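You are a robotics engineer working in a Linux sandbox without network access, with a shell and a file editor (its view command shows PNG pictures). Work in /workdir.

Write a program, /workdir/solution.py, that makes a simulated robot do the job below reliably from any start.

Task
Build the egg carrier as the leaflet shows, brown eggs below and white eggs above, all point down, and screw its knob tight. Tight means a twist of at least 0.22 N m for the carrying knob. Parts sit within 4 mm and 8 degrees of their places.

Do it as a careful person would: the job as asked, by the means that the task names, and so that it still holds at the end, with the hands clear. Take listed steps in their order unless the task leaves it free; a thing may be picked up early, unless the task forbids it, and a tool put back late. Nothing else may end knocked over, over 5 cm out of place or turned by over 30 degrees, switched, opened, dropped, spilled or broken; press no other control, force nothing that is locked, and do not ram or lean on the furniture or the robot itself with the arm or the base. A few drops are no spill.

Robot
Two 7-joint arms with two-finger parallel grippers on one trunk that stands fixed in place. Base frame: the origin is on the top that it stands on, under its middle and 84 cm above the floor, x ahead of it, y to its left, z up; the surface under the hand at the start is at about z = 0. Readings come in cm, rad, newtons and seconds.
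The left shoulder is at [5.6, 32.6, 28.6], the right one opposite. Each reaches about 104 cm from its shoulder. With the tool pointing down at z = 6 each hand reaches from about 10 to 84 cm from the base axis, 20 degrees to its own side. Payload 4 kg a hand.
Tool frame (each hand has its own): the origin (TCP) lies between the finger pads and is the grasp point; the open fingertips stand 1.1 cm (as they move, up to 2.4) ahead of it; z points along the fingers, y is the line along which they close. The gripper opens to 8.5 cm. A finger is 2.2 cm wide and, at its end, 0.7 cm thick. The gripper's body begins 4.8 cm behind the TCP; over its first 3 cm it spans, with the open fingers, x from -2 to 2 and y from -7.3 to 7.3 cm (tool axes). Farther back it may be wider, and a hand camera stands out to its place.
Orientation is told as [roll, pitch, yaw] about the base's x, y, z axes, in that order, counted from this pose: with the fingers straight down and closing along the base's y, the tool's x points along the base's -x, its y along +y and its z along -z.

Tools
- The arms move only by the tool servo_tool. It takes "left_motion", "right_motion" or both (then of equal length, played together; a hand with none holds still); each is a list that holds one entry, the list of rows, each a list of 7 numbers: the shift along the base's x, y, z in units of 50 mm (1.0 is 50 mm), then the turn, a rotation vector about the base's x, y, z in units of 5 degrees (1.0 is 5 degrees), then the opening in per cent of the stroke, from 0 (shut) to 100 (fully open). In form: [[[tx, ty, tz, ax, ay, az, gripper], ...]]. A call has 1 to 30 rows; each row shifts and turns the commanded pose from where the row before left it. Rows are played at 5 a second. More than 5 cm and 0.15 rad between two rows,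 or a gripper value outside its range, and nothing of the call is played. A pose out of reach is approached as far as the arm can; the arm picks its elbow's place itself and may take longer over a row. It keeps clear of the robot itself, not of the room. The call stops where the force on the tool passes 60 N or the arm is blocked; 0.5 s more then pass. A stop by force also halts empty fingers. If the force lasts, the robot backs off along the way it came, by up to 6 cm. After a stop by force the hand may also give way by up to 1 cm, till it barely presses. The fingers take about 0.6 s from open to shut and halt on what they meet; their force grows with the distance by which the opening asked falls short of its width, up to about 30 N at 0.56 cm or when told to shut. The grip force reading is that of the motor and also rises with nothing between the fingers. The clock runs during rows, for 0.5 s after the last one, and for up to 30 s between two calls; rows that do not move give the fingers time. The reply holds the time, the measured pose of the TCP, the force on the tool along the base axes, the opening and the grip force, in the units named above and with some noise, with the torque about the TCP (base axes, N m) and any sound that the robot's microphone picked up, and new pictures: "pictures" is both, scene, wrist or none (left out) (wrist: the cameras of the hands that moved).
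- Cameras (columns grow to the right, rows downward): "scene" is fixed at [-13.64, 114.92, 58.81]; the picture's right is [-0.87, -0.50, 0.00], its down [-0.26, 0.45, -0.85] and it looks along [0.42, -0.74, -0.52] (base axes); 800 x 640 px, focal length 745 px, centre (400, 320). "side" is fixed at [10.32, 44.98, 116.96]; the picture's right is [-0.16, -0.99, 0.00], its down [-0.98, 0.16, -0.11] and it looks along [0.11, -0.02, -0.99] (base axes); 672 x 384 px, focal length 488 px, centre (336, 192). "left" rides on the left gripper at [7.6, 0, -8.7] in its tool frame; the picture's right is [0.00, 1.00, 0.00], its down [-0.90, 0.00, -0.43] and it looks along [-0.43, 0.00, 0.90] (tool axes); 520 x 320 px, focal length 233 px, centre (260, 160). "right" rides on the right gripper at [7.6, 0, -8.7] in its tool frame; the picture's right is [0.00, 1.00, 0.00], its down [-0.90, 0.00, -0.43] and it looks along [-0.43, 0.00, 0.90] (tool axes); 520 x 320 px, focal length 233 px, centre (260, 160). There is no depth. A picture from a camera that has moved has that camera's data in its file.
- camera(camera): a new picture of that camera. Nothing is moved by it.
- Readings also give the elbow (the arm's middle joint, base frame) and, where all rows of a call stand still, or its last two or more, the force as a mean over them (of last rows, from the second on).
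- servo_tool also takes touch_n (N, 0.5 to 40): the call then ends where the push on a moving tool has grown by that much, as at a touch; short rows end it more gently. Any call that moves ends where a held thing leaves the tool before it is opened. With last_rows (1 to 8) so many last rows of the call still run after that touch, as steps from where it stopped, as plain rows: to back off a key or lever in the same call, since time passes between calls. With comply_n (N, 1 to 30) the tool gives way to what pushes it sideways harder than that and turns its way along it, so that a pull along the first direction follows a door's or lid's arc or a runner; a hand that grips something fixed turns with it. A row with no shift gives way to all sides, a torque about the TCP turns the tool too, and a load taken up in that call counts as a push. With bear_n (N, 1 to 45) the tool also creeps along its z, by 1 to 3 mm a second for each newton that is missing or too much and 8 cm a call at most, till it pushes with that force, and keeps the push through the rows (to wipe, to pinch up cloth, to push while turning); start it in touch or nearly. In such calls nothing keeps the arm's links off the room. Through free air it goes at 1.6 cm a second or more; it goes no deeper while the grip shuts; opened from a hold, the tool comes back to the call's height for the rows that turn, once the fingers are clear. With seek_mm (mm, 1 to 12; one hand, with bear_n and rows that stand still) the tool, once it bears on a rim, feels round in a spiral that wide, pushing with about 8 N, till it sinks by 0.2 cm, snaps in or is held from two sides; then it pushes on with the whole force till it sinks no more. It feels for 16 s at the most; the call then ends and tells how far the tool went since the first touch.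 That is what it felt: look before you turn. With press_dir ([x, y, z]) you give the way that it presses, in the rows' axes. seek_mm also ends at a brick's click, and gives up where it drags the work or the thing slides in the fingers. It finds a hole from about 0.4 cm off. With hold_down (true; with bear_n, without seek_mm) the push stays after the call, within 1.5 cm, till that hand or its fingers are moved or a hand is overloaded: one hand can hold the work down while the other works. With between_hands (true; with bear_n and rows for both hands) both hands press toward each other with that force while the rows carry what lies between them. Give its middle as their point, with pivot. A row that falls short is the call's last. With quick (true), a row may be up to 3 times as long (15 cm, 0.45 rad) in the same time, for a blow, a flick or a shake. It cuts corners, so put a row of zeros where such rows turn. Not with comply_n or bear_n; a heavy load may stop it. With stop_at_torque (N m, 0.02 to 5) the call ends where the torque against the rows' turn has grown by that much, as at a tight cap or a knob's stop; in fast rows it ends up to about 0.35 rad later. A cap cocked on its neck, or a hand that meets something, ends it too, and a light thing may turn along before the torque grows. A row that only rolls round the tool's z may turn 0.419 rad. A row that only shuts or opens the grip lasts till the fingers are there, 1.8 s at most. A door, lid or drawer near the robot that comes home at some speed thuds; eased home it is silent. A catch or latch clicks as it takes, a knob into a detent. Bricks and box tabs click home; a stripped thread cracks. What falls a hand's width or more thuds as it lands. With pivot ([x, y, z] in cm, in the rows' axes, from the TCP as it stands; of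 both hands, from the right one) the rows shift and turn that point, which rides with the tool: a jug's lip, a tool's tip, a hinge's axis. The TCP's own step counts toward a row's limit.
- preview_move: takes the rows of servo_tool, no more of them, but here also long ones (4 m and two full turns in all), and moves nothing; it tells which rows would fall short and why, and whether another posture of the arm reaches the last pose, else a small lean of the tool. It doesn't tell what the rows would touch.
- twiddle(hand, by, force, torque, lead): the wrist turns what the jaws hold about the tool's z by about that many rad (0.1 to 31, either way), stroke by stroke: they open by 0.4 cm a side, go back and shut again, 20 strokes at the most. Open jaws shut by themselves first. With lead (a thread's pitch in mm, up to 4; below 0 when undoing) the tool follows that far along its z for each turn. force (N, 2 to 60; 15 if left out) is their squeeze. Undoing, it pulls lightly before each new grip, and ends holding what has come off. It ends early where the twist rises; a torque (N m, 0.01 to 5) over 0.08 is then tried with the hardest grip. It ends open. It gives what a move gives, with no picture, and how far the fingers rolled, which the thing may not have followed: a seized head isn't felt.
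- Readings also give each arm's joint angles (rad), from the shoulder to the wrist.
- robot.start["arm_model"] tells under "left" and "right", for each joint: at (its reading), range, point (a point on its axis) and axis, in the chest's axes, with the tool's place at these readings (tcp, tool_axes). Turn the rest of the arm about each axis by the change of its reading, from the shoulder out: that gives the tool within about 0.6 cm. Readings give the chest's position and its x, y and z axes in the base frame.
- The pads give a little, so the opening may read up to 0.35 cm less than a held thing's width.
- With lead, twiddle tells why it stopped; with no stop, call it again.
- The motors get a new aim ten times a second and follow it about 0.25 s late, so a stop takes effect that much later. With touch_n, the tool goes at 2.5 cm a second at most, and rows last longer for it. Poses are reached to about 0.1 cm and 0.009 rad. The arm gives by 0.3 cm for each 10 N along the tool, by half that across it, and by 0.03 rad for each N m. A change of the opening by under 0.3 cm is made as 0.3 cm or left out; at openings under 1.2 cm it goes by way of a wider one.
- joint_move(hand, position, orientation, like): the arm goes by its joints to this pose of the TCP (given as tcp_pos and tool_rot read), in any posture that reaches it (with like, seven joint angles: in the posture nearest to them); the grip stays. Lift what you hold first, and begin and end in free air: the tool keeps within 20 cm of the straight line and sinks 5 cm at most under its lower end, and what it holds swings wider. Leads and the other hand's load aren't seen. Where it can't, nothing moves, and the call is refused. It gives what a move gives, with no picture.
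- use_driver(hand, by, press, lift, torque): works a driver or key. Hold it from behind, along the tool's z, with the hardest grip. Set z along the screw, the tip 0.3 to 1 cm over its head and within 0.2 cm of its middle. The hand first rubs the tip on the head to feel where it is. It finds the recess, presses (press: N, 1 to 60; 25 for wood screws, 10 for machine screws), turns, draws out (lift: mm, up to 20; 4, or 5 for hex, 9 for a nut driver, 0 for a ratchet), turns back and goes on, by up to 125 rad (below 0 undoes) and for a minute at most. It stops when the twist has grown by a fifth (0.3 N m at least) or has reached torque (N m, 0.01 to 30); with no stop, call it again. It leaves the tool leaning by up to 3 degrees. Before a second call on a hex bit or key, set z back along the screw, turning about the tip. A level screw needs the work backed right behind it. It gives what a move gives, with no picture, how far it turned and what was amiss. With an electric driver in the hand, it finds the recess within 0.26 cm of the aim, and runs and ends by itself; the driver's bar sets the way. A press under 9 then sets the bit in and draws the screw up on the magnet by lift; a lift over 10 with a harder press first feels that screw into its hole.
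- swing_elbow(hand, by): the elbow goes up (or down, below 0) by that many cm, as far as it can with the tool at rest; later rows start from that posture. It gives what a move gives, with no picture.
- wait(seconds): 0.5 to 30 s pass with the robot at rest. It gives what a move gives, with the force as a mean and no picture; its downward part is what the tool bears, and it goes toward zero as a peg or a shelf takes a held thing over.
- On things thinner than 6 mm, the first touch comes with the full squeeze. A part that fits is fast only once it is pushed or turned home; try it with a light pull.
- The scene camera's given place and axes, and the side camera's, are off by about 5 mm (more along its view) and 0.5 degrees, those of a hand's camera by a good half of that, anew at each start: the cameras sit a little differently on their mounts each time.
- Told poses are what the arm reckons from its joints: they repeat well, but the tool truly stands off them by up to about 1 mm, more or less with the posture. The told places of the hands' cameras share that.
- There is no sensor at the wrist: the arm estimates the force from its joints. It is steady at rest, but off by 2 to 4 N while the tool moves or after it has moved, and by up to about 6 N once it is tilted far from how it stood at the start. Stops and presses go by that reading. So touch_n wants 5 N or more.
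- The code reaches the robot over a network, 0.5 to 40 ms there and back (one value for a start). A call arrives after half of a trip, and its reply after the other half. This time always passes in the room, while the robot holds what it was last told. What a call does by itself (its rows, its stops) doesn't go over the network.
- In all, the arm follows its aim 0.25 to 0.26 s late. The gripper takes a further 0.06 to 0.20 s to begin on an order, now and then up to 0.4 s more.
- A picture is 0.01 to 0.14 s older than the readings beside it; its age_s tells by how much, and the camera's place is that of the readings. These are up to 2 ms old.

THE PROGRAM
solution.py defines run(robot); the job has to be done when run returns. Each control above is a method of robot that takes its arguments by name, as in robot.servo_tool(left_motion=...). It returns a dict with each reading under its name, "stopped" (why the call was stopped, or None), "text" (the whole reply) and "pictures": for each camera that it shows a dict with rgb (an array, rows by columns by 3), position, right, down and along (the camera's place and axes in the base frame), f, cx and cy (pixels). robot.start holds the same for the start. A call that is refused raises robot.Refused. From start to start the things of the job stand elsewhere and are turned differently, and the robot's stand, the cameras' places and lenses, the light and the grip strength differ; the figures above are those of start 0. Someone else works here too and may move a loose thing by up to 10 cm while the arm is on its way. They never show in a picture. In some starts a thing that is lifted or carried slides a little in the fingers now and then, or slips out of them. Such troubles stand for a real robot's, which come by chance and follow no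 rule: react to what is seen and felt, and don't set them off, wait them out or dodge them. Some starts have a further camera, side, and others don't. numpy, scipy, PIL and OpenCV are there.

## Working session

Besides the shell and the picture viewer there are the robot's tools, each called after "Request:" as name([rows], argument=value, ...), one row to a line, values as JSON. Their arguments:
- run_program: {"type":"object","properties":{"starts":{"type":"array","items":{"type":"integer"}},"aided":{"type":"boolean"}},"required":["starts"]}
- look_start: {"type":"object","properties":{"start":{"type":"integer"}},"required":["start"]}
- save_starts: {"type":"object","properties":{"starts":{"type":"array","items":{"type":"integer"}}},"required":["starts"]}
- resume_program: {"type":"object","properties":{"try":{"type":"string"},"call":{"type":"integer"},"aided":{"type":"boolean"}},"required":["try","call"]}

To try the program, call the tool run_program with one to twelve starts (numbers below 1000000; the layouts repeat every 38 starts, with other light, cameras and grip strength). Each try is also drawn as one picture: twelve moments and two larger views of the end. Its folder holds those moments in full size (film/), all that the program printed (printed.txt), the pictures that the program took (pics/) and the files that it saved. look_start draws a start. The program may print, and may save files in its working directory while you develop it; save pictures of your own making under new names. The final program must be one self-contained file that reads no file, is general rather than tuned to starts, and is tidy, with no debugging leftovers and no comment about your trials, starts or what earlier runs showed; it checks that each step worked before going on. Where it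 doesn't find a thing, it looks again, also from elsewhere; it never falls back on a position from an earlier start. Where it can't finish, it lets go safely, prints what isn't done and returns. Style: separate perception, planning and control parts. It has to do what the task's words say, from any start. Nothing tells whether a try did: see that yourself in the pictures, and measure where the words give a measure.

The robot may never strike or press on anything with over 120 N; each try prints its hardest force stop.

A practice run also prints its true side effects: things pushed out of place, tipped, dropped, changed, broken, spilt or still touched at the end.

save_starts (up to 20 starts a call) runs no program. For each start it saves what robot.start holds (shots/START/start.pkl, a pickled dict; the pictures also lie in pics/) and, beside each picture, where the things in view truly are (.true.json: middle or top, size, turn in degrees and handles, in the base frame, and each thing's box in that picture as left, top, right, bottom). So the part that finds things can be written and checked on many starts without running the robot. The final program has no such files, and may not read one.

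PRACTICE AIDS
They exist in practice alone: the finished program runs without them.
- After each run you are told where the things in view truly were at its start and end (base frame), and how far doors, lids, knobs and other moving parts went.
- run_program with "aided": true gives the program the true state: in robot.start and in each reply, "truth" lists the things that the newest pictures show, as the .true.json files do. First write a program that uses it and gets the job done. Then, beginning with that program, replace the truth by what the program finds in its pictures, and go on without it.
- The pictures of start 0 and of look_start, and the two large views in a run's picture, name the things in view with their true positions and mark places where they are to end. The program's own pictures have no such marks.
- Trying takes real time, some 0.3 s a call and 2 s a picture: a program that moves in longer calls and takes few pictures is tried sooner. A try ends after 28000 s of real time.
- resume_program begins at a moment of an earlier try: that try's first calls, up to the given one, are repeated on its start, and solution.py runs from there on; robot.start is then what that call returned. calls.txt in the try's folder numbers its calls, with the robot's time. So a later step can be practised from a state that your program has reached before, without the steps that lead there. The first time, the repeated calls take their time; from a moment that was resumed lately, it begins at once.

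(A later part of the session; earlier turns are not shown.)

```bash
cd /workdir && cut -c1-230 runs/030_start333/log.txt | sed -n 22,75p; sed -n 120,140p runs/030_start333/calls.txt | cut -c1-250
```

```text
[69 p10 t122 c60 m228]     long spacer [38.46 -2.17  3.49] lean 0.0 (err [ 0.06  0.03 -0.01] true 0) 0.72
[69 p10 t122 c60 m228]     long spacer [40.99 12.95  3.49] lean 0.0 0.72
[69 p10 t122 c60 m228]     short spacer [46.62 16.06  2.39] lean 0.0 (err [ 0.12  0.06 -0.01] true 0) 0.74
[69 p10 t122 c60 m228] == PLACE short spacer [27.07 31.58  3.53]
[69 p10 t122 c64 m361]   options [5.48]
[69 p10 t122 c64 m361]   take short spacer [46.62 16.06  2.39] lean 0.0 (err [ 0.12  0.06 -0.01] true 0) 4 to goal
[78 p11 t169 c64 m361]   locate short spacer [46.49 16.    2.4 ] lean 0.0 (err [-0.01  0.    0.  ] true 0) moved [-0.13 -0.06  0.01] presence 0.87
[81 p12 t174 c64 m361]   locate short spacer [46.58 16.05  2.4 ] lean 0.0 (err [0.08 0.05 0.  ] true 0) moved [0.   0.   0.01] presence 0.5
[82 p12 t175 c64 m361]   gripped 1.94 tool lean 37.47 q [1.37 0.86 0.74 2.18 0.71 0.15 1.06]
[94 p13 t194 c65 m361]   in hand short spacer [27.12 31.51 23.33] lean 0.1 (err [ 0.02 -0.09 -0.07] true 0) slid [0.   0.05 0.07] [ 0. -0.  0.] presence 0.76 misfit 0.27 0.27
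[94 p13 t194 c65 m361]   stand 0.9
[94 p13 t194 c65 m361]   hover tool lean 37.45 q [-0.6   0.14  0.04  2.12 -0.44  1.41 -0.56]
[97 p13 t203 c65 m361]     arm [27.22 32.34  6.37] None F [0.9, -2.0, -2.2] T [0.02 0.23 0.1 ] w 1.91 | None 
[98 p14 t203 c65 m361]   built short spacer [27.07 31.57  4.24] lean 1.7 (err [ 0.07  0.07 -0.06] true 4) off [-0.   -0.01  0.01] presence 0.64 1
[99 p14 t206 c65 m361]     arm [27.24 32.35  5.73] [0.02 0.01 0.87] F [0.0, -2.0, -1.6] T [0.06 0.15 0.11] w 1.91 | stopped in row 8 touch, as far along as the tool got 
[100 p14 t207 c65 m361]     arm [27.23 32.35  5.73] [0.01 0.01 0.87] F [0.0, -2.0, -1.5] T [0.07 0.16 0.13] w 1.91 | stopped in row 4 touch, as far along as the tool got 
[100 p14 t207 c65 m361]   seated 0.07 tool off plan [ 0.03 -0.02  0.01]
[103 p15 t211 c65 m361]   built short spacer [27.07 31.58  3.53] lean 0.0 (err [ 0.07  0.08 -0.07] true 0) off [0. 0. 0.] presence 0.5 1
[103 p15 t211 c66 m361] == CLEAR WAY brown egg [12.65 28.94  2.1 ] lean 86.9 (err [0.05 0.14 0.  ] true 85)
[121 p18 t240 c67 m361]   examined brown egg [12.65 28.9   2.07] lean 84.4 (err [ 0.05  0.1  -0.03] true 85) was [12.65 28.94  2.1 ] 86.94 presence 0.77 misfit 0.3
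[121 p18 t240 c76 m361]   options [11.19 11.42 11.43 11.83]
[121 p18 t240 c76 m361]   take brown egg [12.65 28.9   2.07] lean 84.4 (err [ 0.05  0.1  -0.03] true 85) 4 to brown egg [35.1   7.07  3.52] lean 80.0
[129 p18 t267 c80 m361]     refused [-0.38  1.41 -1.52  2.23  0.6   1.58  1.65] [-0.48  1.61 -1.66  2.25  0.66  1.66  1.53]
[130 p18 t273 c80 m361]     arm [13.38 28.69 12.09] [ 0.02 -0.04  0.59] F [-1.5, 0.0, -3.8] T [-0.18  0.2   0.06] w 2.74 | None 
[130 p18 t273 c80 m361]   no way 5 [-0.45  1.44 -1.52  2.24  0.62  1.56  1.68] [-0.48  1.61 -1.66  2.25  0.66  1.66  1.53]
[132 p18 t276 c81 m361]     refused [-0.48  1.57 -1.64  2.22  0.65  1.65  1.55] [-0.48  1.61 -1.66  2.25  0.66  1.66  1.53]
[134 p19 t278 c81 m361]   locate brown egg [12.67 28.93  2.11] lean 84.5 (err [0.07 0.13 0.01] true 85) moved [0.01 0.03 0.04] presence 0.7
[135 p19 t280 c81 m361]   !!TEXT the left upper arm leant on something, up to 45 N heard: crash, crash
[135 p19 t280 c81 m361]     arm [13.87 28.71 11.75] [ 0.51 -0.02  1.24] F [-2.5, -0.8, -3.6] T [ 0.22  0.2  -0.07] w 5.26 | stopped in row 1 (left hand): the arm was blocked (upper arm on something outside); the commanded pose is 
[137 p20 t284 c81 m361]   locate brown egg [12.66 28.95  2.1 ] lean 84.6 (err [0.06 0.15 0.  ] true 85) moved [0.01 0.04 0.02] presence 0.82
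[138 p20 t285 c81 m361]   gripped 4.1 tool lean 49.12 q [-0.5   1.78 -1.54  2.24  0.89  1.7   1.52]
[149 p20 t310 c86 m361]   !!TEXT heard: crash
[149 p20 t310 c86 m361]     arm [28.65 -3.51 22.92] [-0.02  0.03  0.01] F [-1.2, -1.0, -1.9] T [ 0.03 -0.31 -0.02] w 3.92 | stopped (left hand): the held thing left the tool; the commanded pose is now the measured one 
[149 p20 t310 c86 m361]   loose in hand 3.92 3.88 stopped (left hand): the held thing left the tool; the commanded pose is now the measured one
[150 p20 t311 c86 m361]   SLIPPED [28.65 -3.51 22.91] 3.64
[150 p20 t311 c86 m361]   LOST [28.65 -3.51 22.91]
[166 p23 t337 c88 m361]   slid tray [33.08 51.    2.41] by [-0.02  0.13  0.  ] presence 0.69
[166 p23 t337 c88 m361]   GONE white egg [42.06 50.95  4.63] lean 0.2 0.15
[166 p23 t337 c89 m361] found 13.0 [] missing ['white egg', 'brown egg']
[186 p26 t372 c91 m361]   slid tray [33.08 51.    2.41] by [0. 0. 0.] presence 0.71
[186 p26 t372 c93 m361] found 22.0 [] missing ['white egg', 'brown egg']
[225 p34 t440 c101 m361]   slid tray [33.15 50.78  2.41] by [ 0.07 -0.22  0.  ] presence 0.73
[225 p34 t440 c106 m361] doubt white egg [41.99 50.66  4.59] lean 0.0 0.34
[242 p37 t473 c109 m361] found None [] missing ['white egg', 'brown egg']
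[301 p45 t575 c120 m361]   slid tray [33.14 50.8   2.41] by [-0.01  0.02  0.  ] presence 0.75
[301 p45 t575 c130 m361] found None [] missing ['white egg', 'brown egg']
[301 p45 t575 c134 m361] == PLACE plate [27.07 31.58  5.63]
[301 p45 t575 c135 m361]   options [5.2]
[301 p45 t575 c135 m361]   take plate [20.79  2.38  2.48] lean 0.2 yaw 48.9 (err [ 0.09  0.08 -0.02] true 0 yaw 49.0) 4 to goal
[309 p46 t606 c136 m361]   locate plate [20.73  2.28  2.52] lean 0.2 yaw 48.8 (err [ 0.03 -0.02  0.02] true 0 yaw 49.0) moved [-0.06 -0.09  0.03] presence 0.82
[312 p47 t610 c136 m361]   locate plate [20.76  2.32  2.52] lean 0.2 yaw 48.9 (err [0.06 0.02 0.02] true 0 yaw 49.0) moved [-0.01 -0.03  0.02] presence 0.77
[313 p47 t611 c136 m361]   gripped 2.2 tool lean 37.7 q [ 1.05  0.93 -0.02  1.53 -0.04  1.33 -0.07]
[318 p48 t617 c136 m361]   in hand plate [27.13 31.63 23.6 ] lean 0.2 yaw 30.1 (err [ 0.13  0.03 -0.  ] true 0 yaw 30.0) slid [-0.04 -0.08 -0.04] [0.05 0.01 0.2 ] presence 0.75 misfit 0.34 0.35
[318 p48 t617 c136 m361]   taken as seen
120 239.6 s joint_move
121 239.6 s camera
122 254.2 s joint_move
123 255.8 s joint_move
124 257.8 s joint_move
125 259.8 s joint_move
126 261.9 s joint_move
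127 264.0 s joint_move
128 265.5 s joint_move
129 267.0 s joint_move
130 273.0 s servo_tool
131 274.5 s joint_move
132 275.5 s joint_move
133 277.9 s servo_tool
134 278.0 s camera
135 280.1 s servo_tool
136 284.4 s servo_tool
137 284.4 s camera
138 285.4 s servo_tool
139 287.0 s servo_tool
140 293.7 s joint_move
```

View /workdir/runs/030_start333/film.png

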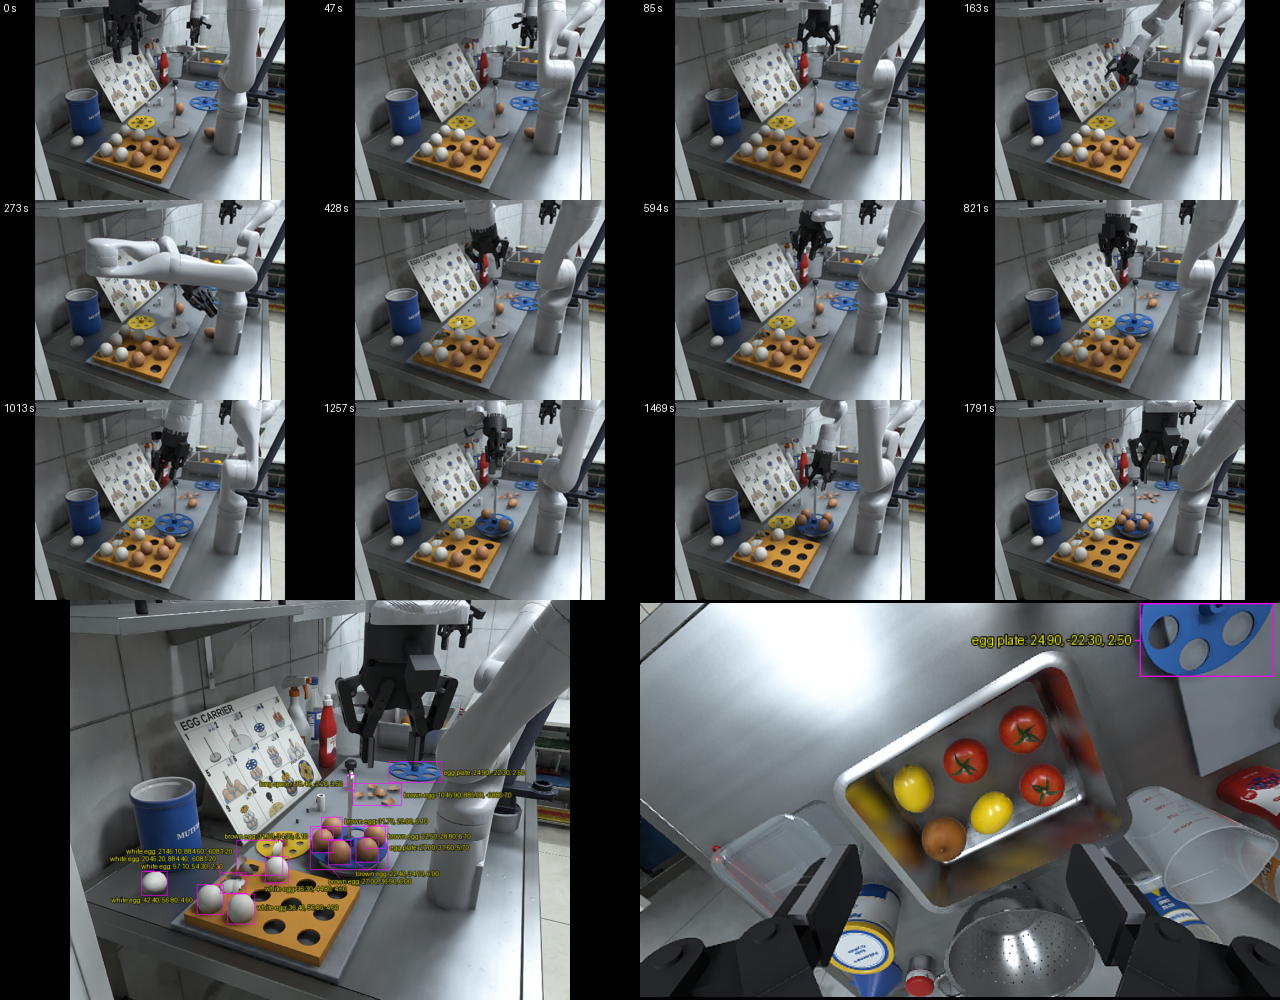

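```bash
cd /workdir && cat src/c_robot.py; cat src/f_arm.py
```

```text
# =============================================================================
# Models: the robot
# =============================================================================

FULL_OPENING = 8.53
CAMERA_AT = np.array([7.6, 0.0, -8.7])
CAMERA_AXES = np.stack([Y, unit([-0.90, 0.0, -0.43]), unit([-0.43, 0.0, 0.90])], 1)     # right, down, along


def finger_advance(opening):
    """How much farther ahead the fingers stand at this opening than when fully open."""
    return np.sqrt(5.75 ** 2 - (3.7 - (FULL_OPENING - opening) / 2) ** 2) - 4.4


def finger_tip(opening):
    return 1.1 + finger_advance(opening)


def finger_pads(opening):
    """Points on the two finger ends, in the tool frame."""
    tip, inner = finger_tip(opening), opening / 2
    return np.array([(x, side * y, tip - back, 0.0) for side in (-1, 1) for y in (inner, inner + 0.75)
                     for x in (-1.1, 0.0, 1.1) for back in (0.0, 0.9, 1.9, 3.0)])


def hand_balls(opening):
    """Balls (x, y, z, radius) that cover the hand behind its finger ends, in the tool frame."""
    advance, half = finger_advance(opening), opening / 2
    knuckle = np.array([half + 2.45, advance - 4.0])
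    crank = np.array([6.2 - 0.21 * (FULL_OPENING - opening) / 2, -8.7 + 0.55 * (FULL_OPENING - opening) / 2])
    joint, pivot = np.array([half + 0.8, advance - 3.3]), np.array([1.3, -7.7])
    links = [(np.array([half + 0.7, advance - 1.6]), 0.6, 0.6), (joint, 1.3, 0.7)]
    links += [(joint + (pivot - joint) * t, 1.35, 0.65) for t in (0.25, 0.5, 0.75, 1.0)]
    links += [((joint + knuckle) / 2, 0.6, 0.8)]
    links += [(knuckle + (crank - knuckle) * t, 0.6, 0.85) for t in (0.0, 0.33, 0.67, 1.0)]
    balls = [(x * wide, side * y, z, r) for (y, z), wide, r in links for side in (-1, 1) for x in (-1, 1)]
    balls += [(0, y, -8.2, 1.9) for y in (-2.3, 0, 2.3)] + [(0, y, -6.5, 1.75) for y in (-1.0, 1.0)]
    balls += [(x, y, -11.0, 1.2) for x, y, _ in circle(2.7, n=10)]
    balls += [(0, 0, z, 4.0) for z in (-14.0, -16.5, -19.0, -22.0)] + [(0, 0, -26.0, 5.0)]
    balls += [(-4.95, y, z, 0.75) for y in (-0.8, 0.0, 0.8) for z in (-8.95, -10.5, -12.1)]      # plug
    balls += [(-3.8, 0, -9.3, 1.1), (5.2, 0, -11.3, 1.0), (8.2, 0, -9.9, 2.1)]                   # camera
    balls += [(5.6, y, -15.0, 1.9) for y in (-3.2, -1.1, 1.1, 3.2)]
    return np.array(balls, float)


def hand_body(opening):
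    return np.vstack([finger_pads(opening), hand_balls(opening)])


def hand_in_sight(opening):
    """Small balls that fill what a hand's camera sees of the hand."""
    tip, links = finger_tip(opening), hand_balls(opening)[:44]
    fingers = [(x, side * (opening / 2 + out), tip - back, 0.42) for side in (-1, 1)
               for x in np.linspace(-0.75, 0.75, 5) for back in np.arange(0.35, 3.8, 0.35)
               for out in (0.4, 0.5 + 0.25 * back)]
    return np.vstack([fingers, links, links[-16:] * (1, 1.1, 1, 1) + (0.4, 0, -0.6, 0)])


HAND_ROUGH = np.array([(0, 0, -1.0, 3.5), (0, 4.0, -5.5, 3.2), (0, -4.0, -5.5, 3.2), (0, 0, -11.0, 4.0),
                       (7.0, 0, -10.5, 3.0), (0, 0, -17.0, 4.5)])


def carried(balls, p, R):
    """Balls given in the tool frame, for the tool poses p, R: centres (n, m, 3)."""
    return p[:, None] + balls[:, :3] @ np.swapaxes(R, 1, 2)


class Chain:
    """Kinematics of one arm, for many postures at once."""

    # Balls that cover the links: how far along each one lies, how far out along the elbow's axis, and its radius.
    UPPER_BALLS = np.array([(0.3, 0, 5.8), (0.5, 0, 5.6), (0.7, 0, 5.8), (0.86, 0, 6.0), (1.0, 0, 6.8),
                            (0.64, 3.4, 5.4), (0.8, 3.6, 5.4), (0.97, 3.2, 5.4)])
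    FORE_BALLS = np.array([(0.22, 0, 6.0), (0.42, 0, 5.0), (0.62, 0, 4.8), (0.82, 0, 5.2), (1.0, 0, 5.7)])

    def __init__(self, model, chest):
        R, shift, points, axes = np.eye(3), np.zeros(3), [], []
        for point, axis, at in zip(np.array(model["point"]), model["axis"], model["at"]):
            points.append(R @ point + shift)
            axes.append(R @ axis)
            back = turn(-at * unit(axis))
            shift, R = shift + R @ (point - back @ point), R @ back
        points.append(R @ model["tcp"] + shift)
        self.base = points[0] + chest
        self.links = np.diff(points, axis=0)
        self.signs = np.sign(np.sum(axes, axis=1))
        self.low, self.high = np.array(model["range"]).T
        rise = self.links[:, 2]
        self.shoulder = self.base + rise[0] * UP
        self.upper, self.fore, self.hand = rise[1:3].sum(), rise[3:5].sum(), rise[5:7].sum()

    def frames(self, q):
        """Tool position, tool orientation, and a point and the direction of each joint's axis."""
        q = np.atleast_2d(q) * self.signs
        cos, sin = np.cos(q)[..., None], np.sin(q)[..., None]
        x, y, z, p = (np.tile(v, (len(q), 1)) for v in (X, Y, UP, self.base))
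        points, axes = [], []
        for i, link in enumerate(self.links):
            c, s = cos[:, i], sin[:, i]
            points.append(p)
            axes.append((y if i % 2 else z) * self.signs[i])
            if i % 2:
                z, x = c * z + s * x, c * x - s * z
            else:
                x, y = c * x + s * y, c * y - s * x
            p = p + x * link[0] + y * link[1] + z * link[2]
        return p, np.stack([-x, -y, z], 2), np.stack(points, 1), np.stack(axes, 1)

    def link_balls(self, points, axes):
        """Yields the centres and radii of the balls of the upper arm, then those of the forearm."""
        for joint, balls in ((1, self.UPPER_BALLS), (3, self.FORE_BALLS)):
            start, end, hinge = points[:, joint, None], points[:, joint + 2, None], axes[:, 3, None]
            yield start + balls[:, :1] * (end - start) + balls[:, 1:2] * hinge, balls[:, 2]

    def track(self, q, p, R, steps=2):
        """Least joint motion from q to the poses p, R, as the servo does it; also the miss."""
        for step in range(steps + 1):
            now, axes_now, points, axes = self.frames(q)
            error = np.hstack([(p - now) / 100, 0.5 * np.cross(axes_now, R, axis=-2).sum(-1)])
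            if step == steps:
                return q, length(error * [100, 100, 100, 30, 30, 30])
            J = np.concatenate([np.cross(axes, now[:, None] - points) / 100, axes], 2)
            gram = np.swapaxes(J, 1, 2) @ J + 1e-5 * np.eye(6)
            q = q + np.clip((J @ np.linalg.solve(gram, error[..., None]))[..., 0], -0.4, 0.4)

    def slack(self, q):
        """How far the nearest joint is from its end, in rad."""
        return np.minimum(q - self.low, self.high - q).min(-1)

    def postures(self, p, R, swivels=(-70, -45, -20, 0, 20, 45, 70), slack=0.04):
        """All postures with the elbow at these swivel angles (0 is up) that reach the poses.
        Returns the index of the pose and the joint angles of each."""
        reach = p - self.hand * R[:, :, 2] - self.shoulder
        span = length(reach)
        index = np.repeat(np.flatnonzero((span > 23) & (span < self.upper + self.fore - 1.0)), len(swivels))
        swivel = np.radians(np.resize(swivels, len(index)))[:, None]
        span, along = span[index, None], unit(reach[index])
        aside = unit(np.cross(along, UP))
        out = np.cos(swivel) * np.cross(aside, along) + np.sin(swivel) * aside
        cos = (self.upper ** 2 + span ** 2 - self.fore ** 2) / (2 * self.upper * span)
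        upper = cos * along + np.sqrt(1 - cos ** 2) * out
        fore = unit(span * along - self.upper * upper)
        hinge = unit(np.cross(upper, fore))
        first = np.stack([np.cross(hinge, upper), hinge, upper], 2)
        second = np.stack([np.cross(hinge, fore), hinge, fore], 1) @ (R[index] * [-1, -1, 1])
        bend = np.radians(angle(upper, fore))[:, None]
        q = np.vstack([np.hstack([a, bend, b]) for a in self._euler(first) for b in self._euler(second)])
        q, index = (q * self.signs + np.pi) % (2 * np.pi) - np.pi, np.tile(index, 4)
        near = self.slack(q) > -0.05
        q, index = q[near], index[near]
        if len(q):
            q, miss = self.track(q, p[index], R[index], steps=3)
            good = (miss < 0.03) & (self.slack(q) > slack)
            q, index = q[good], index[good]
        return index, q

    @staticmethod
    def _euler(R):
        angles = np.stack([np.arctan2(R[:, 1, 2], R[:, 0, 2]), np.arccos(np.clip(R[:, 2, 2], -1, 1)),
                           np.arctan2(R[:, 2, 1], -R[:, 2, 0])], 1)
        return angles, angles * [1, -1, 1] + [np.pi, 0, np.pi]


CAMERA_MAST = [bar((-2, 0, 0), (-2, 0, 13), 6.0, 0.8), box((-13.5, -3.5, 10), (8.5, 6.5, 16), 0.8),
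               bar((-1.5, 0, 13), (-22, 0, 100), 2.5, 1.5)]


def column(chain):
    """An arm's pedestal and shoulder."""
    x, y, z = chain.shoulder
    return [bar((x, y, 0), (x, y, z - 7), 4.8, 0.3), box((x - 6.5, y - 3, 0), (x, y + 3, 10), 0.3),
            Solid("egg", chain.shoulder - UP, (6.8, 6.8, 8.0), berth=0.3)]


def arm_solids(chain, q):
    """An arm at rest, as an obstacle for the other one."""
    p, R, points, _ = (a[0] for a in chain.frames(q))
    overhang = 6 * unit(points[3] - points[1]), 5 * unit(points[5] - points[3])
    return column(chain) + [bar(points[1], points[3] + overhang[0], 6.5, 1.5),
                            bar(points[3], points[5] + overhang[1], 6.0, 1.5),
                            bar(points[5], p - 12 * R[:, 2], 5.0, 1.5),
                            Solid("box", p + R @ (3, 0, -7), (7.0, 7.3, 9.5), R, 1.5)]
# =============================================================================
# Control: one arm
# =============================================================================

EGG_SQUEEZE = 0.4       # an egg is held by asking for this much less than its width


class Lost(Exception):
    """A part isn't where it was thought to be, or has left the hand, near the given place."""

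    def __init__(self, place):
        super().__init__("a part was lost from sight")
        self.place = place


class Stuck(Exception):
    """The job cannot go on."""


def leg(start, end, step):
    """Tool poses on the straight way from one pose to another, at most step cm apart."""
    (p, R), (next_p, next_R) = start, end
    twist = turn_between(R, next_R)
    rows = int(max(length(next_p - p) / step, length(twist) / min(0.1, 0.15 * step))) + 1
    return [(p + t * (next_p - p), turn(t * twist) @ R) for t in np.arange(1, rows + 1) / rows]


class Arm:
    """One arm: its readings and its moves.  aim is the commanded pose of the tool, asked the commanded
    opening, and held the part in the fingers, in the tool frame."""

    def __init__(self, robot, side):
        self.robot, self.side = robot, side
        self.chain = Chain(robot.start["arm_model"][side], np.array(robot.start["chest position"]))
        self.mount, self.held = np.zeros(6), None
        self._note(robot.start)
        self.asked = self.width

    def _note(self, reply, aim=None):
        """Takes in a reply, and tells whether the tool got to the aim."""
        side = self.side
        CLOCK[:2] = reply["time_s"], CLOCK[1] + (reply is not self.robot.start)  # DEV
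        self.q, self.p = np.array(reply[f"{side}_joint angles"]), np.array(reply[f"{side}_tcp_pos"])
        self.R = Rotation.from_euler("xyz", reply[f"{side}_tool_rot"]).as_matrix() @ TOOL_DOWN
        self.width, self.torque = reply[f"{side}_gripper_width"], np.array(reply[f"{side}_torque"])
        self.stopped = reply.get("stopped")
        extras(reply)  # DEV
        for incident in re.findall(r"heard: (?:thud|crash).*|.* leant on .*", reply.get("text", "")):
            print(f"At {reply['time_s']:.0f} s, {incident}.")
        there = (bool(aim) and not self.stopped and length(self.p - aim[0]) < 0.4
                 and length(turn_between(self.R, aim[1])) < 0.04)
        self.aim = aim if there else (self.p, self.R)
        if not there and reply is not self.robot.start: log('    arm', self.p, aim and self.p - aim[0], 'F', reply[f"{side}_force"], 'T', self.torque, 'w', self.width, '|', str(self.stopped).replace('(left hand): the force on the tool changed by as much as was asked; the commanded pose now lies on the row\'s line', 'touch')[:130], ' '.join(l for l in reply['text'].split('\n') if l.startswith(('fingers', 'strokes'))))  # DEV
        if self.held is not None and not self._feels_something():
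            self._check_hold()
        return there

    def _feels_something(self):
        """Whether something keeps the fingers apart, other than the post down which a part may have slid."""
        return self.width > max(self.asked + 0.12, 2 * POST_RADIUS + 0.4)

    def _check_hold(self):
        """The fingers have closed in: shuts them a little more, to tell a part that slid from one that is gone."""
        part, self.held, stopped = self.held, None, self.stopped
        log('  loose in hand', self.width, self.asked, stopped)  # DEV
        if self.asked > 0.3:
            self.fingers(self.asked - 0.3)
        if not self._feels_something():
            log('  SLIPPED', self.p, self.width)  # DEV
            print(f"A {part.kind} has left the fingers.")
            raise Lost(self.p)
        self.held, self.stopped = part, stopped

    def body(self):
        """The balls of the hand and of what it holds."""
        balls = hand_body(self.width)
        return balls if self.held is None else np.vstack([balls, self.held.balls()])

    def solids(self):
        return arm_solids(self.chain, self.q)

    def picture(self):
        reply = self.robot.camera(camera=self.side)
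        TRUTH[:] = reply.get('truth') or []; CLOCK[1] += 1; CLOCK[2] += 1  # DEV
        return reply["pictures"][self.side]

    def play(self, poses, **options):
        """Moves the tool through the poses, one a row.  Tells whether it got to the last; a call
        that gives way or bears down has no such goal."""
        for first in range(0, len(poses), 30):
            rows, (p, R) = [], self.aim
            for next_p, next_R in poses[first:first + 30]:
                step = np.hstack([(next_p - p) / 5, np.degrees(turn_between(R, next_R)) / 5])
                rows.append([*step.tolist(), float(np.clip(100 * self.asked / 8.5, 0, 100))])
                p, R = next_p, next_R
            reply = self.robot.servo_tool(**{f"{self.side}_motion": [rows]}, **options)
            if not self._note(reply, None if {"comply_n", "bear_n"} & set(options) else (p, R)):
                return False
        return True

    def line(self, p, R=None, step=2.0, **options):
        """Moves the tool straight to a pose, by at most step cm a row."""
        return self.play(leg(self.aim, (p, self.aim[1] if R is None else R), step), **options)

    def lower(self, drop, slow, step=0.25, touch=7):
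        """Goes down by the drop, the last stretch slowly, till it is stopped twice at one height by a
        touch.  Returns how much of the way is left."""
        end, R = self.aim[0] - drop * UP, self.aim[1]
        left = np.inf
        for _ in range(4):
            brake = end + np.clip(self.aim[0][2] - end[2], 0, slow) * UP, R
            if self.play(leg(self.aim, brake, 0.5) + leg(brake, (end, R), step), touch_n=touch):
                return 0.0
            before, left = left, self.p[2] - end[2]
            if before - left < 0.15 or left < 0.1:
                break
        return left

    def seek(self):
        """Feels round on a rim for the hole, and pushes on down into it."""
        self.play([self.aim] * 2, bear_n=8, seek_mm=4, press_dir=[0, 0, -1])

    def fingers(self, opening):
        self.asked = opening
        self.play([self.aim])

    def grip(self, part, width):
        """Shuts the fingers on a part, lightly on an egg.  Tells whether they met it at about that width."""
        self.fingers(width - EGG_SQUEEZE if part.is_egg else 0.0)
        while part.is_egg and self.width < self.asked + 0.22 and self.asked > part.shape.grip[0] - 0.35:
            self.fingers(self.asked - 0.3)
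        return self._feels_something() and part.shape.grip[0] - 0.5 < self.width < width + 0.4

    def release(self, opening):
        self.held = None
        self.fingers(opening)

    def twiddle(self, torque, lead):
        """Screws down what lies between the fingers, stroke by stroke, till something stops that, by
        twelve turns at the most.  Returns the twist that stopped it, or 0."""
        self.held = None
        for _ in range(6):
            self._note(self.robot.twiddle(hand=self.side, by=12.5, force=20, torque=torque, lead=lead))
            if self.stopped:
                break
        self.asked, reason = self.width, self.stopped or ""
        if "rose to the torque" in reason:
            return torque
        slip = re.search(r"at about ([\d.]+) N m", reason)
        return float(slip[1]) if slip else 0.0

    def swing(self, q):
        """Goes to a posture by the joints.  Tells whether the tool got to its pose."""
        (p,), (R,), _, _ = self.chain.frames(q)
        was = dict(call=CLOCK[1] + 1, side=self.side, a=self.q.tolist(), b=q.tolist(), t=CLOCK[0], held=self.held and self.held.kind)  # DEV
        reply = self.robot.joint_move(hand=self.side, position=p.tolist(), like=q.tolist(),
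                                      orientation=Rotation.from_matrix(R @ TOOL_DOWN).as_euler("xyz").tolist())
        print(json.dumps(dict(was, got=reply[f"{self.side}_joint angles"], dt=reply['time_s'] - was['t'], cpu=time.process_time(), stopped=reply['stopped'])), file=open('moves.txt', 'a'))  # DEV
        return self._note(reply, (p, R))
```

```bash
cd /workdir && for f in $(grep -l "CLEAR WAY brown egg \[12" runs/*/log.txt); do echo "## $f"; grep -A22 "CLEAR WAY brown egg \[12" $f | cut -c1-230; done | head -60; ls -d runs/*start{29,67,105,143,181,219,257,295,333} 2>/dev/null; python - <<'EOF'
import json
for l in open('/workdir/runs/030_start333/moves.txt'):
    m=json.loads(l)
    if 120<m['call']<152: print(m['call'],[round(x,2) for x in m['a']],[round(x,2) for x in m['b']],[round(x,2) for x in m['got']],round(m['dt'],1),m['held'])
for l in open('/workdir/runs/030_start333/snaps.txt'):
    m=json.loads(l)
    if 120<m['call']<152: print(m['call'],[round(x,2) for x in m['q']],[round(x,2) for x in m['p']],m['width'])
EOF
```

```text
## runs/026_start295/log.txt
[80 p15 t163 c36] == CLEAR WAY brown egg [12.59 28.85  2.06] lean 85.0 (err [-0.01  0.05 -0.04] true 85)
[98 p18 t191 c38]   examined brown egg [12.61 28.82  2.11] lean 83.1 (err [0.01 0.02 0.01] true 85) was [12.59 28.85  2.06] 84.99 presence 0.8 misfit 0.29
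[98 p18 t191 c46]   options [11.38 11.44 11.56 11.95]
[98 p18 t191 c46]   take brown egg [12.61 28.82  2.11] lean 83.1 (err [0.01 0.02 0.01] true 85) 4 to brown egg [35.03  6.97  3.52] lean 80.0
[103 p18 t213 c50]   !!PRESS hardest press of base, trunk or arm so far: 65 N
[103 p18 t213 c50]   !!TEXT the left upper arm leant on something, up to 66 N
[103 p18 t213 c50]     arm [-8.27 27.09 33.74] [ 0.28  0.76 -0.45] F [-1.8, -2.2, 0.0] T [ 0.21 -0.23 -0.39] w 2.83 | stopped (left hand): the arm was blocked (upper arm on something outside); the commanded pose is now the measure
[103 p18 t213 c50]   no way 4 [ 0.62  1.26 -1.62  2.24 -0.18  1.24  2.39] [-0.48  1.62 -1.65  2.24  0.65  1.67  1.54]
[104 p18 t215 c51]   !!TEXT the left forearm leant on something, up to 39 N
[104 p18 t215 c51]     arm [-8.66 26.81 33.31] [1.24 1.85 1.04] F [-2.2, -0.4, 0.5] T [-0.01 -0.26 -0.23] w 2.83 | stopped (left hand): the arm was blocked; the commanded pose is now the measured one 
[104 p18 t215 c51]   no way 4 [ 0.62  1.28 -1.65  2.24 -0.15  1.22  2.37] [-0.48  1.55 -1.71  2.32  0.68  1.62  1.49]
[105 p18 t217 c51]   !!TEXT the left forearm leant on something, up to 12 N
[113 p18 t233 c51]     refused [-0.42  1.37 -1.72  2.29  0.65  1.49 -1.26] [-0.47  1.48 -1.79  2.4   0.71  1.56 -1.72]
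[113 p18 t233 c51]   no way 4 [-0.42  1.37 -1.72  2.29  0.65  1.49 -1.26] [-0.47  1.48 -1.79  2.4   0.71  1.56 -1.72]
[114 p18 t234 c51]     refused [-0.43  1.36 -1.7   2.29  0.67  1.47 -1.46] [-0.47  1.48 -1.79  2.4   0.71  1.56 -1.72]
[114 p18 t234 c52]   no way 2 [-0.43  1.36 -1.7   2.29  0.67  1.47 -1.46] [-0.47  1.48 -1.79  2.4   0.71  1.56 -1.72]
[115 p18 t235 c52]     refused [-0.44  1.35 -1.69  2.3   0.68  1.46 -1.54] [-0.47  1.48 -1.79  2.4   0.71  1.56 -1.72]
[115 p18 t235 c52]   no way 2 [-0.44  1.35 -1.69  2.3   0.68  1.46 -1.54] [-0.47  1.48 -1.79  2.4   0.71  1.56 -1.72]
[116 p18 t236 c52]     refused [-0.44  1.35 -1.68  2.3   0.68  1.46 -1.57] [-0.47  1.48 -1.79  2.4   0.71  1.56 -1.72]
[116 p18 t236 c52]   no way 2 [-0.44  1.35 -1.68  2.3   0.68  1.46 -1.57] [-0.47  1.48 -1.79  2.4   0.71  1.56 -1.72]
[122 p18 t249 c53]     refused [-0.3   1.54 -1.61  2.16  0.65  1.67  0.95] [-0.29  1.63 -1.63  2.22  0.64  1.73  1.25]
[123 p18 t253 c53]     arm [13.19 28.15 11.7 ] [ 0.14 -0.26  0.03] F [0.9, -2.5, -0.3] T [ 0.29  0.01 -0.32] w 2.83 | None 
[123 p18 t253 c53]   no way 2 [-0.29  1.66 -1.67  2.21  0.64  1.75  1.18] [-0.29  1.63 -1.63  2.22  0.64  1.73  1.25]
## runs/030_start333/log.txt
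[103 p15 t211 c66 m361] == CLEAR WAY brown egg [12.65 28.94  2.1 ] lean 86.9 (err [0.05 0.14 0.  ] true 85)
[121 p18 t240 c67 m361]   examined brown egg [12.65 28.9   2.07] lean 84.4 (err [ 0.05  0.1  -0.03] true 85) was [12.65 28.94  2.1 ] 86.94 presence 0.77 misfit 0.3
[121 p18 t240 c76 m361]   options [11.19 11.42 11.43 11.83]
[121 p18 t240 c76 m361]   take brown egg [12.65 28.9   2.07] lean 84.4 (err [ 0.05  0.1  -0.03] true 85) 4 to brown egg [35.1   7.07  3.52] lean 80.0
[129 p18 t267 c80 m361]     refused [-0.38  1.41 -1.52  2.23  0.6   1.58  1.65] [-0.48  1.61 -1.66  2.25  0.66  1.66  1.53]
[130 p18 t273 c80 m361]     arm [13.38 28.69 12.09] [ 0.02 -0.04  0.59] F [-1.5, 0.0, -3.8] T [-0.18  0.2   0.06] w 2.74 | None 
[130 p18 t273 c80 m361]   no way 5 [-0.45  1.44 -1.52  2.24  0.62  1.56  1.68] [-0.48  1.61 -1.66  2.25  0.66  1.66  1.53]
[132 p18 t276 c81 m361]     refused [-0.48  1.57 -1.64  2.22  0.65  1.65  1.55] [-0.48  1.61 -1.66  2.25  0.66  1.66  1.53]
[134 p19 t278 c81 m361]   locate brown egg [12.67 28.93  2.11] lean 84.5 (err [0.07 0.13 0.01] true 85) moved [0.01 0.03 0.04] presence 0.7
[135 p19 t280 c81 m361]   !!TEXT the left upper arm leant on something, up to 45 N heard: crash, crash
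[135 p19 t280 c81 m361]     arm [13.87 28.71 11.75] [ 0.51 -0.02  1.24] F [-2.5, -0.8, -3.6] T [ 0.22  0.2  -0.07] w 5.26 | stopped in row 1 (left hand): the arm was blocked (upper arm on something outside); the commanded pose is 
[137 p20 t284 c81 m361]   locate brown egg [12.66 28.95  2.1 ] lean 84.6 (err [0.06 0.15 0.  ] true 85) moved [0.01 0.04 0.02] presence 0.82
[138 p20 t285 c81 m361]   gripped 4.1 tool lean 49.12 q [-0.5   1.78 -1.54  2.24  0.89  1.7   1.52]
[149 p20 t310 c86 m361]   !!TEXT heard: crash
[149 p20 t310 c86 m361]     arm [28.65 -3.51 22.92] [-0.02  0.03  0.01] F [-1.2, -1.0, -1.9] T [ 0.03 -0.31 -0.02] w 3.92 | stopped (left hand): the held thing left the tool; the commanded pose is now the measured one 
[149 p20 t310 c86 m361]   loose in hand 3.92 3.88 stopped (left hand): the held thing left the tool; the commanded pose is now the measured one
[150 p20 t311 c86 m361]   SLIPPED [28.65 -3.51 22.91] 3.64
[150 p20 t311 c86 m361]   LOST [28.65 -3.51 22.91]
[166 p23 t337 c88 m361]   slid tray [33.08 51.    2.41] by [-0.02  0.13  0.  ] presence 0.69
[166 p23 t337 c88 m361]   GONE white egg [42.06 50.95  4.63] lean 0.2 0.15
[166 p23 t337 c89 m361] found 13.0 [] missing ['white egg', 'brown egg']
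[186 p26 t372 c91 m361]   slid tray [33.08 51.    2.41] by [0. 0. 0.] presence 0.71
[186 p26 t372 c93 m361] found 22.0 [] missing ['white egg', 'brown egg']
runs/014_start67
runs/016_start29
runs/017_start29
runs/021_start143
runs/026_start295
runs/027_start333
runs/028_start333
runs/030_start333
122 [0.3, 0.5, -0.81, 2.26, 0.34, 1.11, 2.81] [0.53, 0.62, -1.17, 2.33, 0.38, 0.81, 2.75] [0.52, 0.64, -1.2, 2.33, 0.41, 0.82, 2.72] 14.6 None
123 [0.52, 0.64, -1.2, 2.33, 0.41, 0.82, 2.72] [0.76, 0.73, -1.53, 2.4, 0.43, 0.52, 2.7] [0.76, 0.75, -1.55, 2.4, 0.47, 0.53, 2.65] 1.6 None
124 [0.76, 0.75, -1.55, 2.4, 0.47, 0.53, 2.65] [0.93, 1.04, -1.74, 2.38, 0.92, 0.41, 2.5] [0.93, 1.05, -1.75, 2.38, 0.94, 0.43, 2.47] 2.0 None
125 [0.93, 1.05, -1.75, 2.38, 0.94, 0.43, 2.47] [1.09, 1.33, -1.92, 2.37, 1.36, 0.29, 2.36] [1.09, 1.32, -1.92, 2.37, 1.34, 0.28, 2.38] 2.0 None
126 [1.09, 1.32, -1.92, 2.37, 1.34, 0.28, 2.38] [0.63, 1.39, -1.94, 2.38, 0.86, 0.67, 2.13] [0.63, 1.39, -1.93, 2.38, 0.85, 0.66, 2.15] 2.1 None
127 [0.63, 1.39, -1.93, 2.38, 0.85, 0.66, 2.15] [0.18, 1.47, -1.96, 2.39, 0.39, 1.05, 1.88] [0.17, 1.46, -1.95, 2.39, 0.38, 1.04, 1.89] 2.1 None
128 [0.17, 1.46, -1.95, 2.39, 0.38, 1.04, 1.89] [-0.1, 1.45, -1.75, 2.31, 0.49, 1.32, 1.76] [-0.11, 1.44, -1.73, 2.31, 0.48, 1.31, 1.78] 1.5 None
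129 [-0.11, 1.44, -1.73, 2.31, 0.48, 1.31, 1.78] [-0.38, 1.43, -1.54, 2.24, 0.6, 1.59, 1.63] [-0.38, 1.41, -1.52, 2.23, 0.6, 1.58, 1.65] 1.5 None
131 [-0.45, 1.44, -1.52, 2.24, 0.62, 1.56, 1.68] [-0.47, 1.47, -1.57, 2.2, 0.63, 1.6, 1.64] [-0.47, 1.45, -1.54, 2.2, 0.62, 1.58, 1.66] 1.5 None
132 [-0.47, 1.45, -1.54, 2.2, 0.62, 1.58, 1.66] [-0.48, 1.57, -1.64, 2.22, 0.65, 1.65, 1.56] [-0.48, 1.57, -1.64, 2.22, 0.65, 1.65, 1.55] 1.0 None
140 [-0.48, 1.62, -1.7, 2.25, 0.67, 1.69, 1.49] [-0.59, 1.45, -1.66, 2.05, 0.59, 1.69, 1.24] [-0.59, 1.43, -1.64, 2.05, 0.58, 1.68, 1.26] 6.7 brown egg
141 [-0.59, 1.43, -1.64, 2.05, 0.58, 1.68, 1.26] [-0.62, 1.48, -1.62, 2.05, 0.61, 1.54, 1.16] [-0.63, 1.49, -1.64, 2.05, 0.62, 1.55, 1.15] 1.1 brown egg
142 [-0.63, 1.49, -1.64, 2.05, 0.62, 1.55, 1.15] [-0.72, 1.46, -1.8, 2.17, 0.71, 1.17, 1.04] [-0.72, 1.44, -1.78, 2.17, 0.69, 1.16, 1.06] 2.1 brown egg
143 [-0.72, 1.44, -1.78, 2.17, 0.69, 1.16, 1.06] [-0.81, 1.42, -1.96, 2.3, 0.8, 0.79, 0.93] [-0.82, 1.4, -1.94, 2.3, 0.77, 0.78, 0.96] 1.8 brown egg
144 [-0.82, 1.4, -1.94, 2.3, 0.77, 0.78, 0.96] [-0.87, 0.9, -1.71, 2.25, 0.67, 0.44, 0.67] [-0.87, 0.9, -1.71, 2.25, 0.68, 0.44, 0.66] 2.0 brown egg
145 [-0.87, 0.9, -1.71, 2.25, 0.68, 0.44, 0.66] [-0.54, 0.78, -1.69, 2.13, 0.72, 0.56, 0.42] [-0.54, 0.76, -1.69, 2.13, 0.7, 0.55, 0.43] 1.7 brown egg
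146 [-0.54, 0.76, -1.69, 2.13, 0.7, 0.55, 0.43] [-0.21, 0.65, -1.68, 2.02, 0.77, 0.67, 0.17] [-0.21, 0.64, -1.67, 2.02, 0.75, 0.66, 0.18] 1.6 brown egg
147 [-0.21, 0.64, -1.67, 2.02, 0.75, 0.66, 0.18] [0.04, 0.65, -1.52, 1.92, 0.82, 0.93, -0.18] [0.04, 0.62, -1.48, 1.92, 0.78, 0.9, -0.14] 1.7 brown egg
148 [0.04, 0.62, -1.48, 1.92, 0.78, 0.9, -0.14] [0.29, 0.66, -1.36, 1.82, 0.89, 1.2, -0.54] [0.3, 0.62, -1.31, 1.82, 0.85, 1.16, -0.5] 1.8 brown egg
149 [0.3, 0.62, -1.31, 1.82, 0.85, 1.16, -0.5] [0.54, 0.67, -1.21, 1.73, 0.96, 1.47, -0.89] [0.56, 0.63, -1.15, 1.73, 0.93, 1.43, -0.86] 2.3 brown egg
151 [0.56, 0.63, -1.15, 1.73, 0.93, 1.43, -0.86] [0.56, 0.65, -1.18, 1.69, 0.91, 1.46, -1.26] [0.58, 0.62, -1.12, 1.69, 0.87, 1.43, -1.23] 2.1 None
121 [0.3, 0.5, -0.81, 2.26, 0.34, 1.11, 2.81] [16.33, 22.6, 13.81] 2.74
134 [-0.49, 1.58, -1.63, 2.25, 0.66, 1.64, 1.56] [13.48, 28.68, 11.5] 2.74
137 [-0.5, 1.78, -1.54, 2.24, 0.89, 1.7, 1.52] [13.9, 28.77, 4.2] 5.26
```

```bash
cd /workdir && cat runs/030_start333/printed.txt | head -30 | cut -c1-300; cat src/a_log.py | cut -c1-260; grep -h "refused" runs/02[3-9]*/log.txt runs/030*/log.txt | cut -c1-150 | head -30
```

```text
At 280 s, the left upper arm leant on something, up to 45 N.
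At 280 s, heard: crash, crash.
At 310 s, heard: crash.
A brown egg has left the fingers.
A brown egg has left the fingers.
At 1565 s, the left forearm leant on something, up to 56 N.
Traceback (most recent call last):
  File "solution.py", line 2581, in run
    job.build()
    ~~~~~~~~~^^
  File "solution.py", line 2427, in build
    self.fill_plate(kind)
    ~~~~~~~~~~~~~~~^^^^^^
  File "solution.py", line 2458, in fill_plate
    self.place(goal)
    ~~~~~~~~~~^^^^^^
  File "solution.py", line 2503, in place
    if self._move_toward(goal) and self._confirm(goal):
       ~~~~~~~~~~~~~~~~~^^^^^^
  File "solution.py", line 2526, in _move_toward
    raise Stuck(f"a {goal.kind} wasn't found")
<run_path>.Stuck: a brown egg wasn't found
Not finished: a brown egg wasn't found.  Still to be put in: brown egg, long spacer, plate, white egg, white egg, white egg, white egg, white egg, white egg, long spacer, lid, knob.
import time, resource  # DEV
np.set_printoptions(precision=2, suppress=True, linewidth=200)  # DEV
CLOCK, TRUTH = [0.0, 0, 0], []  # DEV
def log(*a): print(f'[{CLOCK[1]} p{CLOCK[2]} t{CLOCK[0]:.0f} c{time.process_time():.0f} m{resource.getrusage(0).ru_maxrss // 1000}]', *[round(float(x), 2) if isinstance(x, (float, np.floating)) else x for x in a], file=open('log.txt', 'a'))  # DEV
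def tell(part):  # DEV
    near = [t for t in TRUTH if part.kind.split()[-1] in t['name'] and length(part.p - t['centre']) < 3]  # DEV
    t = min(near, key=lambda t: length(part.p - t['centre']), default=None)  # DEV
    yaw = f" yaw {np.degrees(np.arctan2(part.R[1, 0], part.R[0, 0])) % 60:.1f}" if part.shape.hole_ring else ''  # DEV
    return f"{part.kind} {part.p} lean {part.lean:.1f}{yaw}" + (f" (err {part.p - t['centre']} true {t['tilt']}" + (f" yaw {t['yaw'] % 60:.1f})" if yaw else ')') if t else '')  # DEV
import json  # DEV
RESUME = None  # DEV
def checkpoint(job):  # DEV
    w, rig, dump = job.world, job.rig, lambda ps: [(p.kind, p.p.tolist(), p.R.tolist()) for p in ps]  # DEV
    readings = {f'{a.side}_{k}': v for a in (rig.arm, rig.idle) for k, v in (('joint angles', a.q.tolist()), ('tcp_pos', a.p.tolist()), ('gripper_width', a.width), ('torque', [0, 0, 0]), ('tool_rot', Rotation.from_matrix(a.R @ TOOL_DOWN).as_euler('xyz').tolist
    print(json.dumps(dict(call=CLOCK[1], fixed=dump([w.tray, w.stand]), loose=dump(w.loose), built=dump(w.built), mount=rig.arm.mount.tolist(), arm_model=rig.robot.start['arm_model'], chest=rig.robot.start['chest position'], readings=dict(readings, time_s=CLOC
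def restore(job):  # DEV
    load = lambda key: [Part(k, np.array(p), np.array(R)) for k, p, R in RESUME[key]]  # DEV
    job.rig.world = w = World(load('fixed')[0]); w.stand, w.loose, w.built = load('fixed')[1], load('loose'), load('built')  # DEV
    job.rig.arm.mount[:] = RESUME['mount']; CLOCK[1] = RESUME['call']; RESUME['step'] = 0  # DEV
def resumed_past(job, kind):  # DEV
    RESUME['step'] += 6 if kind.endswith('egg') else 1  # DEV
    return RESUME['step'] <= len(RESUME['built'])  # DEV
PRESS = ['']  # DEV
def extras(reply):  # DEV
    lines = [l for l in reply.get('text', '').split('\n') if l and not l.startswith(('left', 'right', 'time_s', 'chest', 'stopped', 'stops so', 'fingers rolled', 'strokes'))]  # DEV
    press = [l for l in lines if l.startswith('hardest')]  # DEV
    if press and press[0] != PRESS[0]: PRESS[0] = press[0]; log('  !!PRESS', press[0])  # DEV
    if [l for l in lines if l not in press]: log('  !!TEXT', ' '.join(l for l in lines if l not in press)[:200])  # DEV
[423 p79 t751 c87]     refused [-0.42 -0.28  1.62  2.34 -0.55  1.63 -0.56] [-0.37  0.07  1.3   2.07 -0.5   1.63 -0.34]
[78 p12 t164 c39]     refused [-1.8  -0.33 -1.45  2.18 -0.5   1.48  0.18] [-1.94 -0.01 -1.43  2.21 -0.59  1.42 -0.2 ]
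[2 p0 t10 c7]     refused [ 1.1   0.11  0.42  1.64 -0.01  1.64  1.97] [ 1.48 -0.08  0.97  2.02  0.06  1.79  1.74]
[104 p17 t207 c46]     refused [-1.49 -0.38 -1.45  2.14 -0.6   1.41  0.32] [-1.47 -0.04 -1.28  2.28 -0.68  1.31  0.05]
[320 p58 t554 c73]     refused [-1.8  -0.33 -1.52  2.15 -0.67  1.41 -0.11] [-1.96  0.15 -1.28  2.15 -0.54  1.32 -0.56]
[497 p90 t865 c111]     refused [ 0.31 -0.36 -0.44  0.96  0.17  1.67  2.78] [ 0.01 -0.84 -0.44  0.93  0.15  1.61  2.82]
[113 p18 t233 c51]     refused [-0.42  1.37 -1.72  2.29  0.65  1.49 -1.26] [-0.47  1.48 -1.79  2.4   0.71  1.56 -1.72]
[114 p18 t234 c51]     refused [-0.43  1.36 -1.7   2.29  0.67  1.47 -1.46] [-0.47  1.48 -1.79  2.4   0.71  1.56 -1.72]
[115 p18 t235 c52]     refused [-0.44  1.35 -1.69  2.3   0.68  1.46 -1.54] [-0.47  1.48 -1.79  2.4   0.71  1.56 -1.72]
[116 p18 t236 c52]     refused [-0.44  1.35 -1.68  2.3   0.68  1.46 -1.57] [-0.47  1.48 -1.79  2.4   0.71  1.56 -1.72]
[122 p18 t249 c53]     refused [-0.3   1.54 -1.61  2.16  0.65  1.67  0.95] [-0.29  1.63 -1.63  2.22  0.64  1.73  1.25]
[124 p18 t254 c53]     refused [-0.27  1.64 -1.64  2.18  0.65  1.73  1.21] [-0.29  1.63 -1.63  2.22  0.64  1.73  1.25]
[137 p20 t281 c59]     refused [ 1.06  0.11 -1.55  2.17  0.51  1.23 -0.74] [ 1.13 -0.4  -1.36  2.11  0.46  1.33 -1.04]
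[506 p82 t890 c129 m424]     refused [ 1.44  0.27  1.77  2.36  0.07  0.94 -0.15] [ 1.49 -0.16  1.71  2.31  0.14  0.99  0.32]
[129 p18 t267 c80 m361]     refused [-0.38  1.41 -1.52  2.23  0.6   1.58  1.65] [-0.48  1.61 -1.66  2.25  0.66  1.66  1.53]
[132 p18 t276 c81 m361]     refused [-0.48  1.57 -1.64  2.22  0.65  1.65  1.55] [-0.48  1.61 -1.66  2.25  0.66  1.66  1.53]
```

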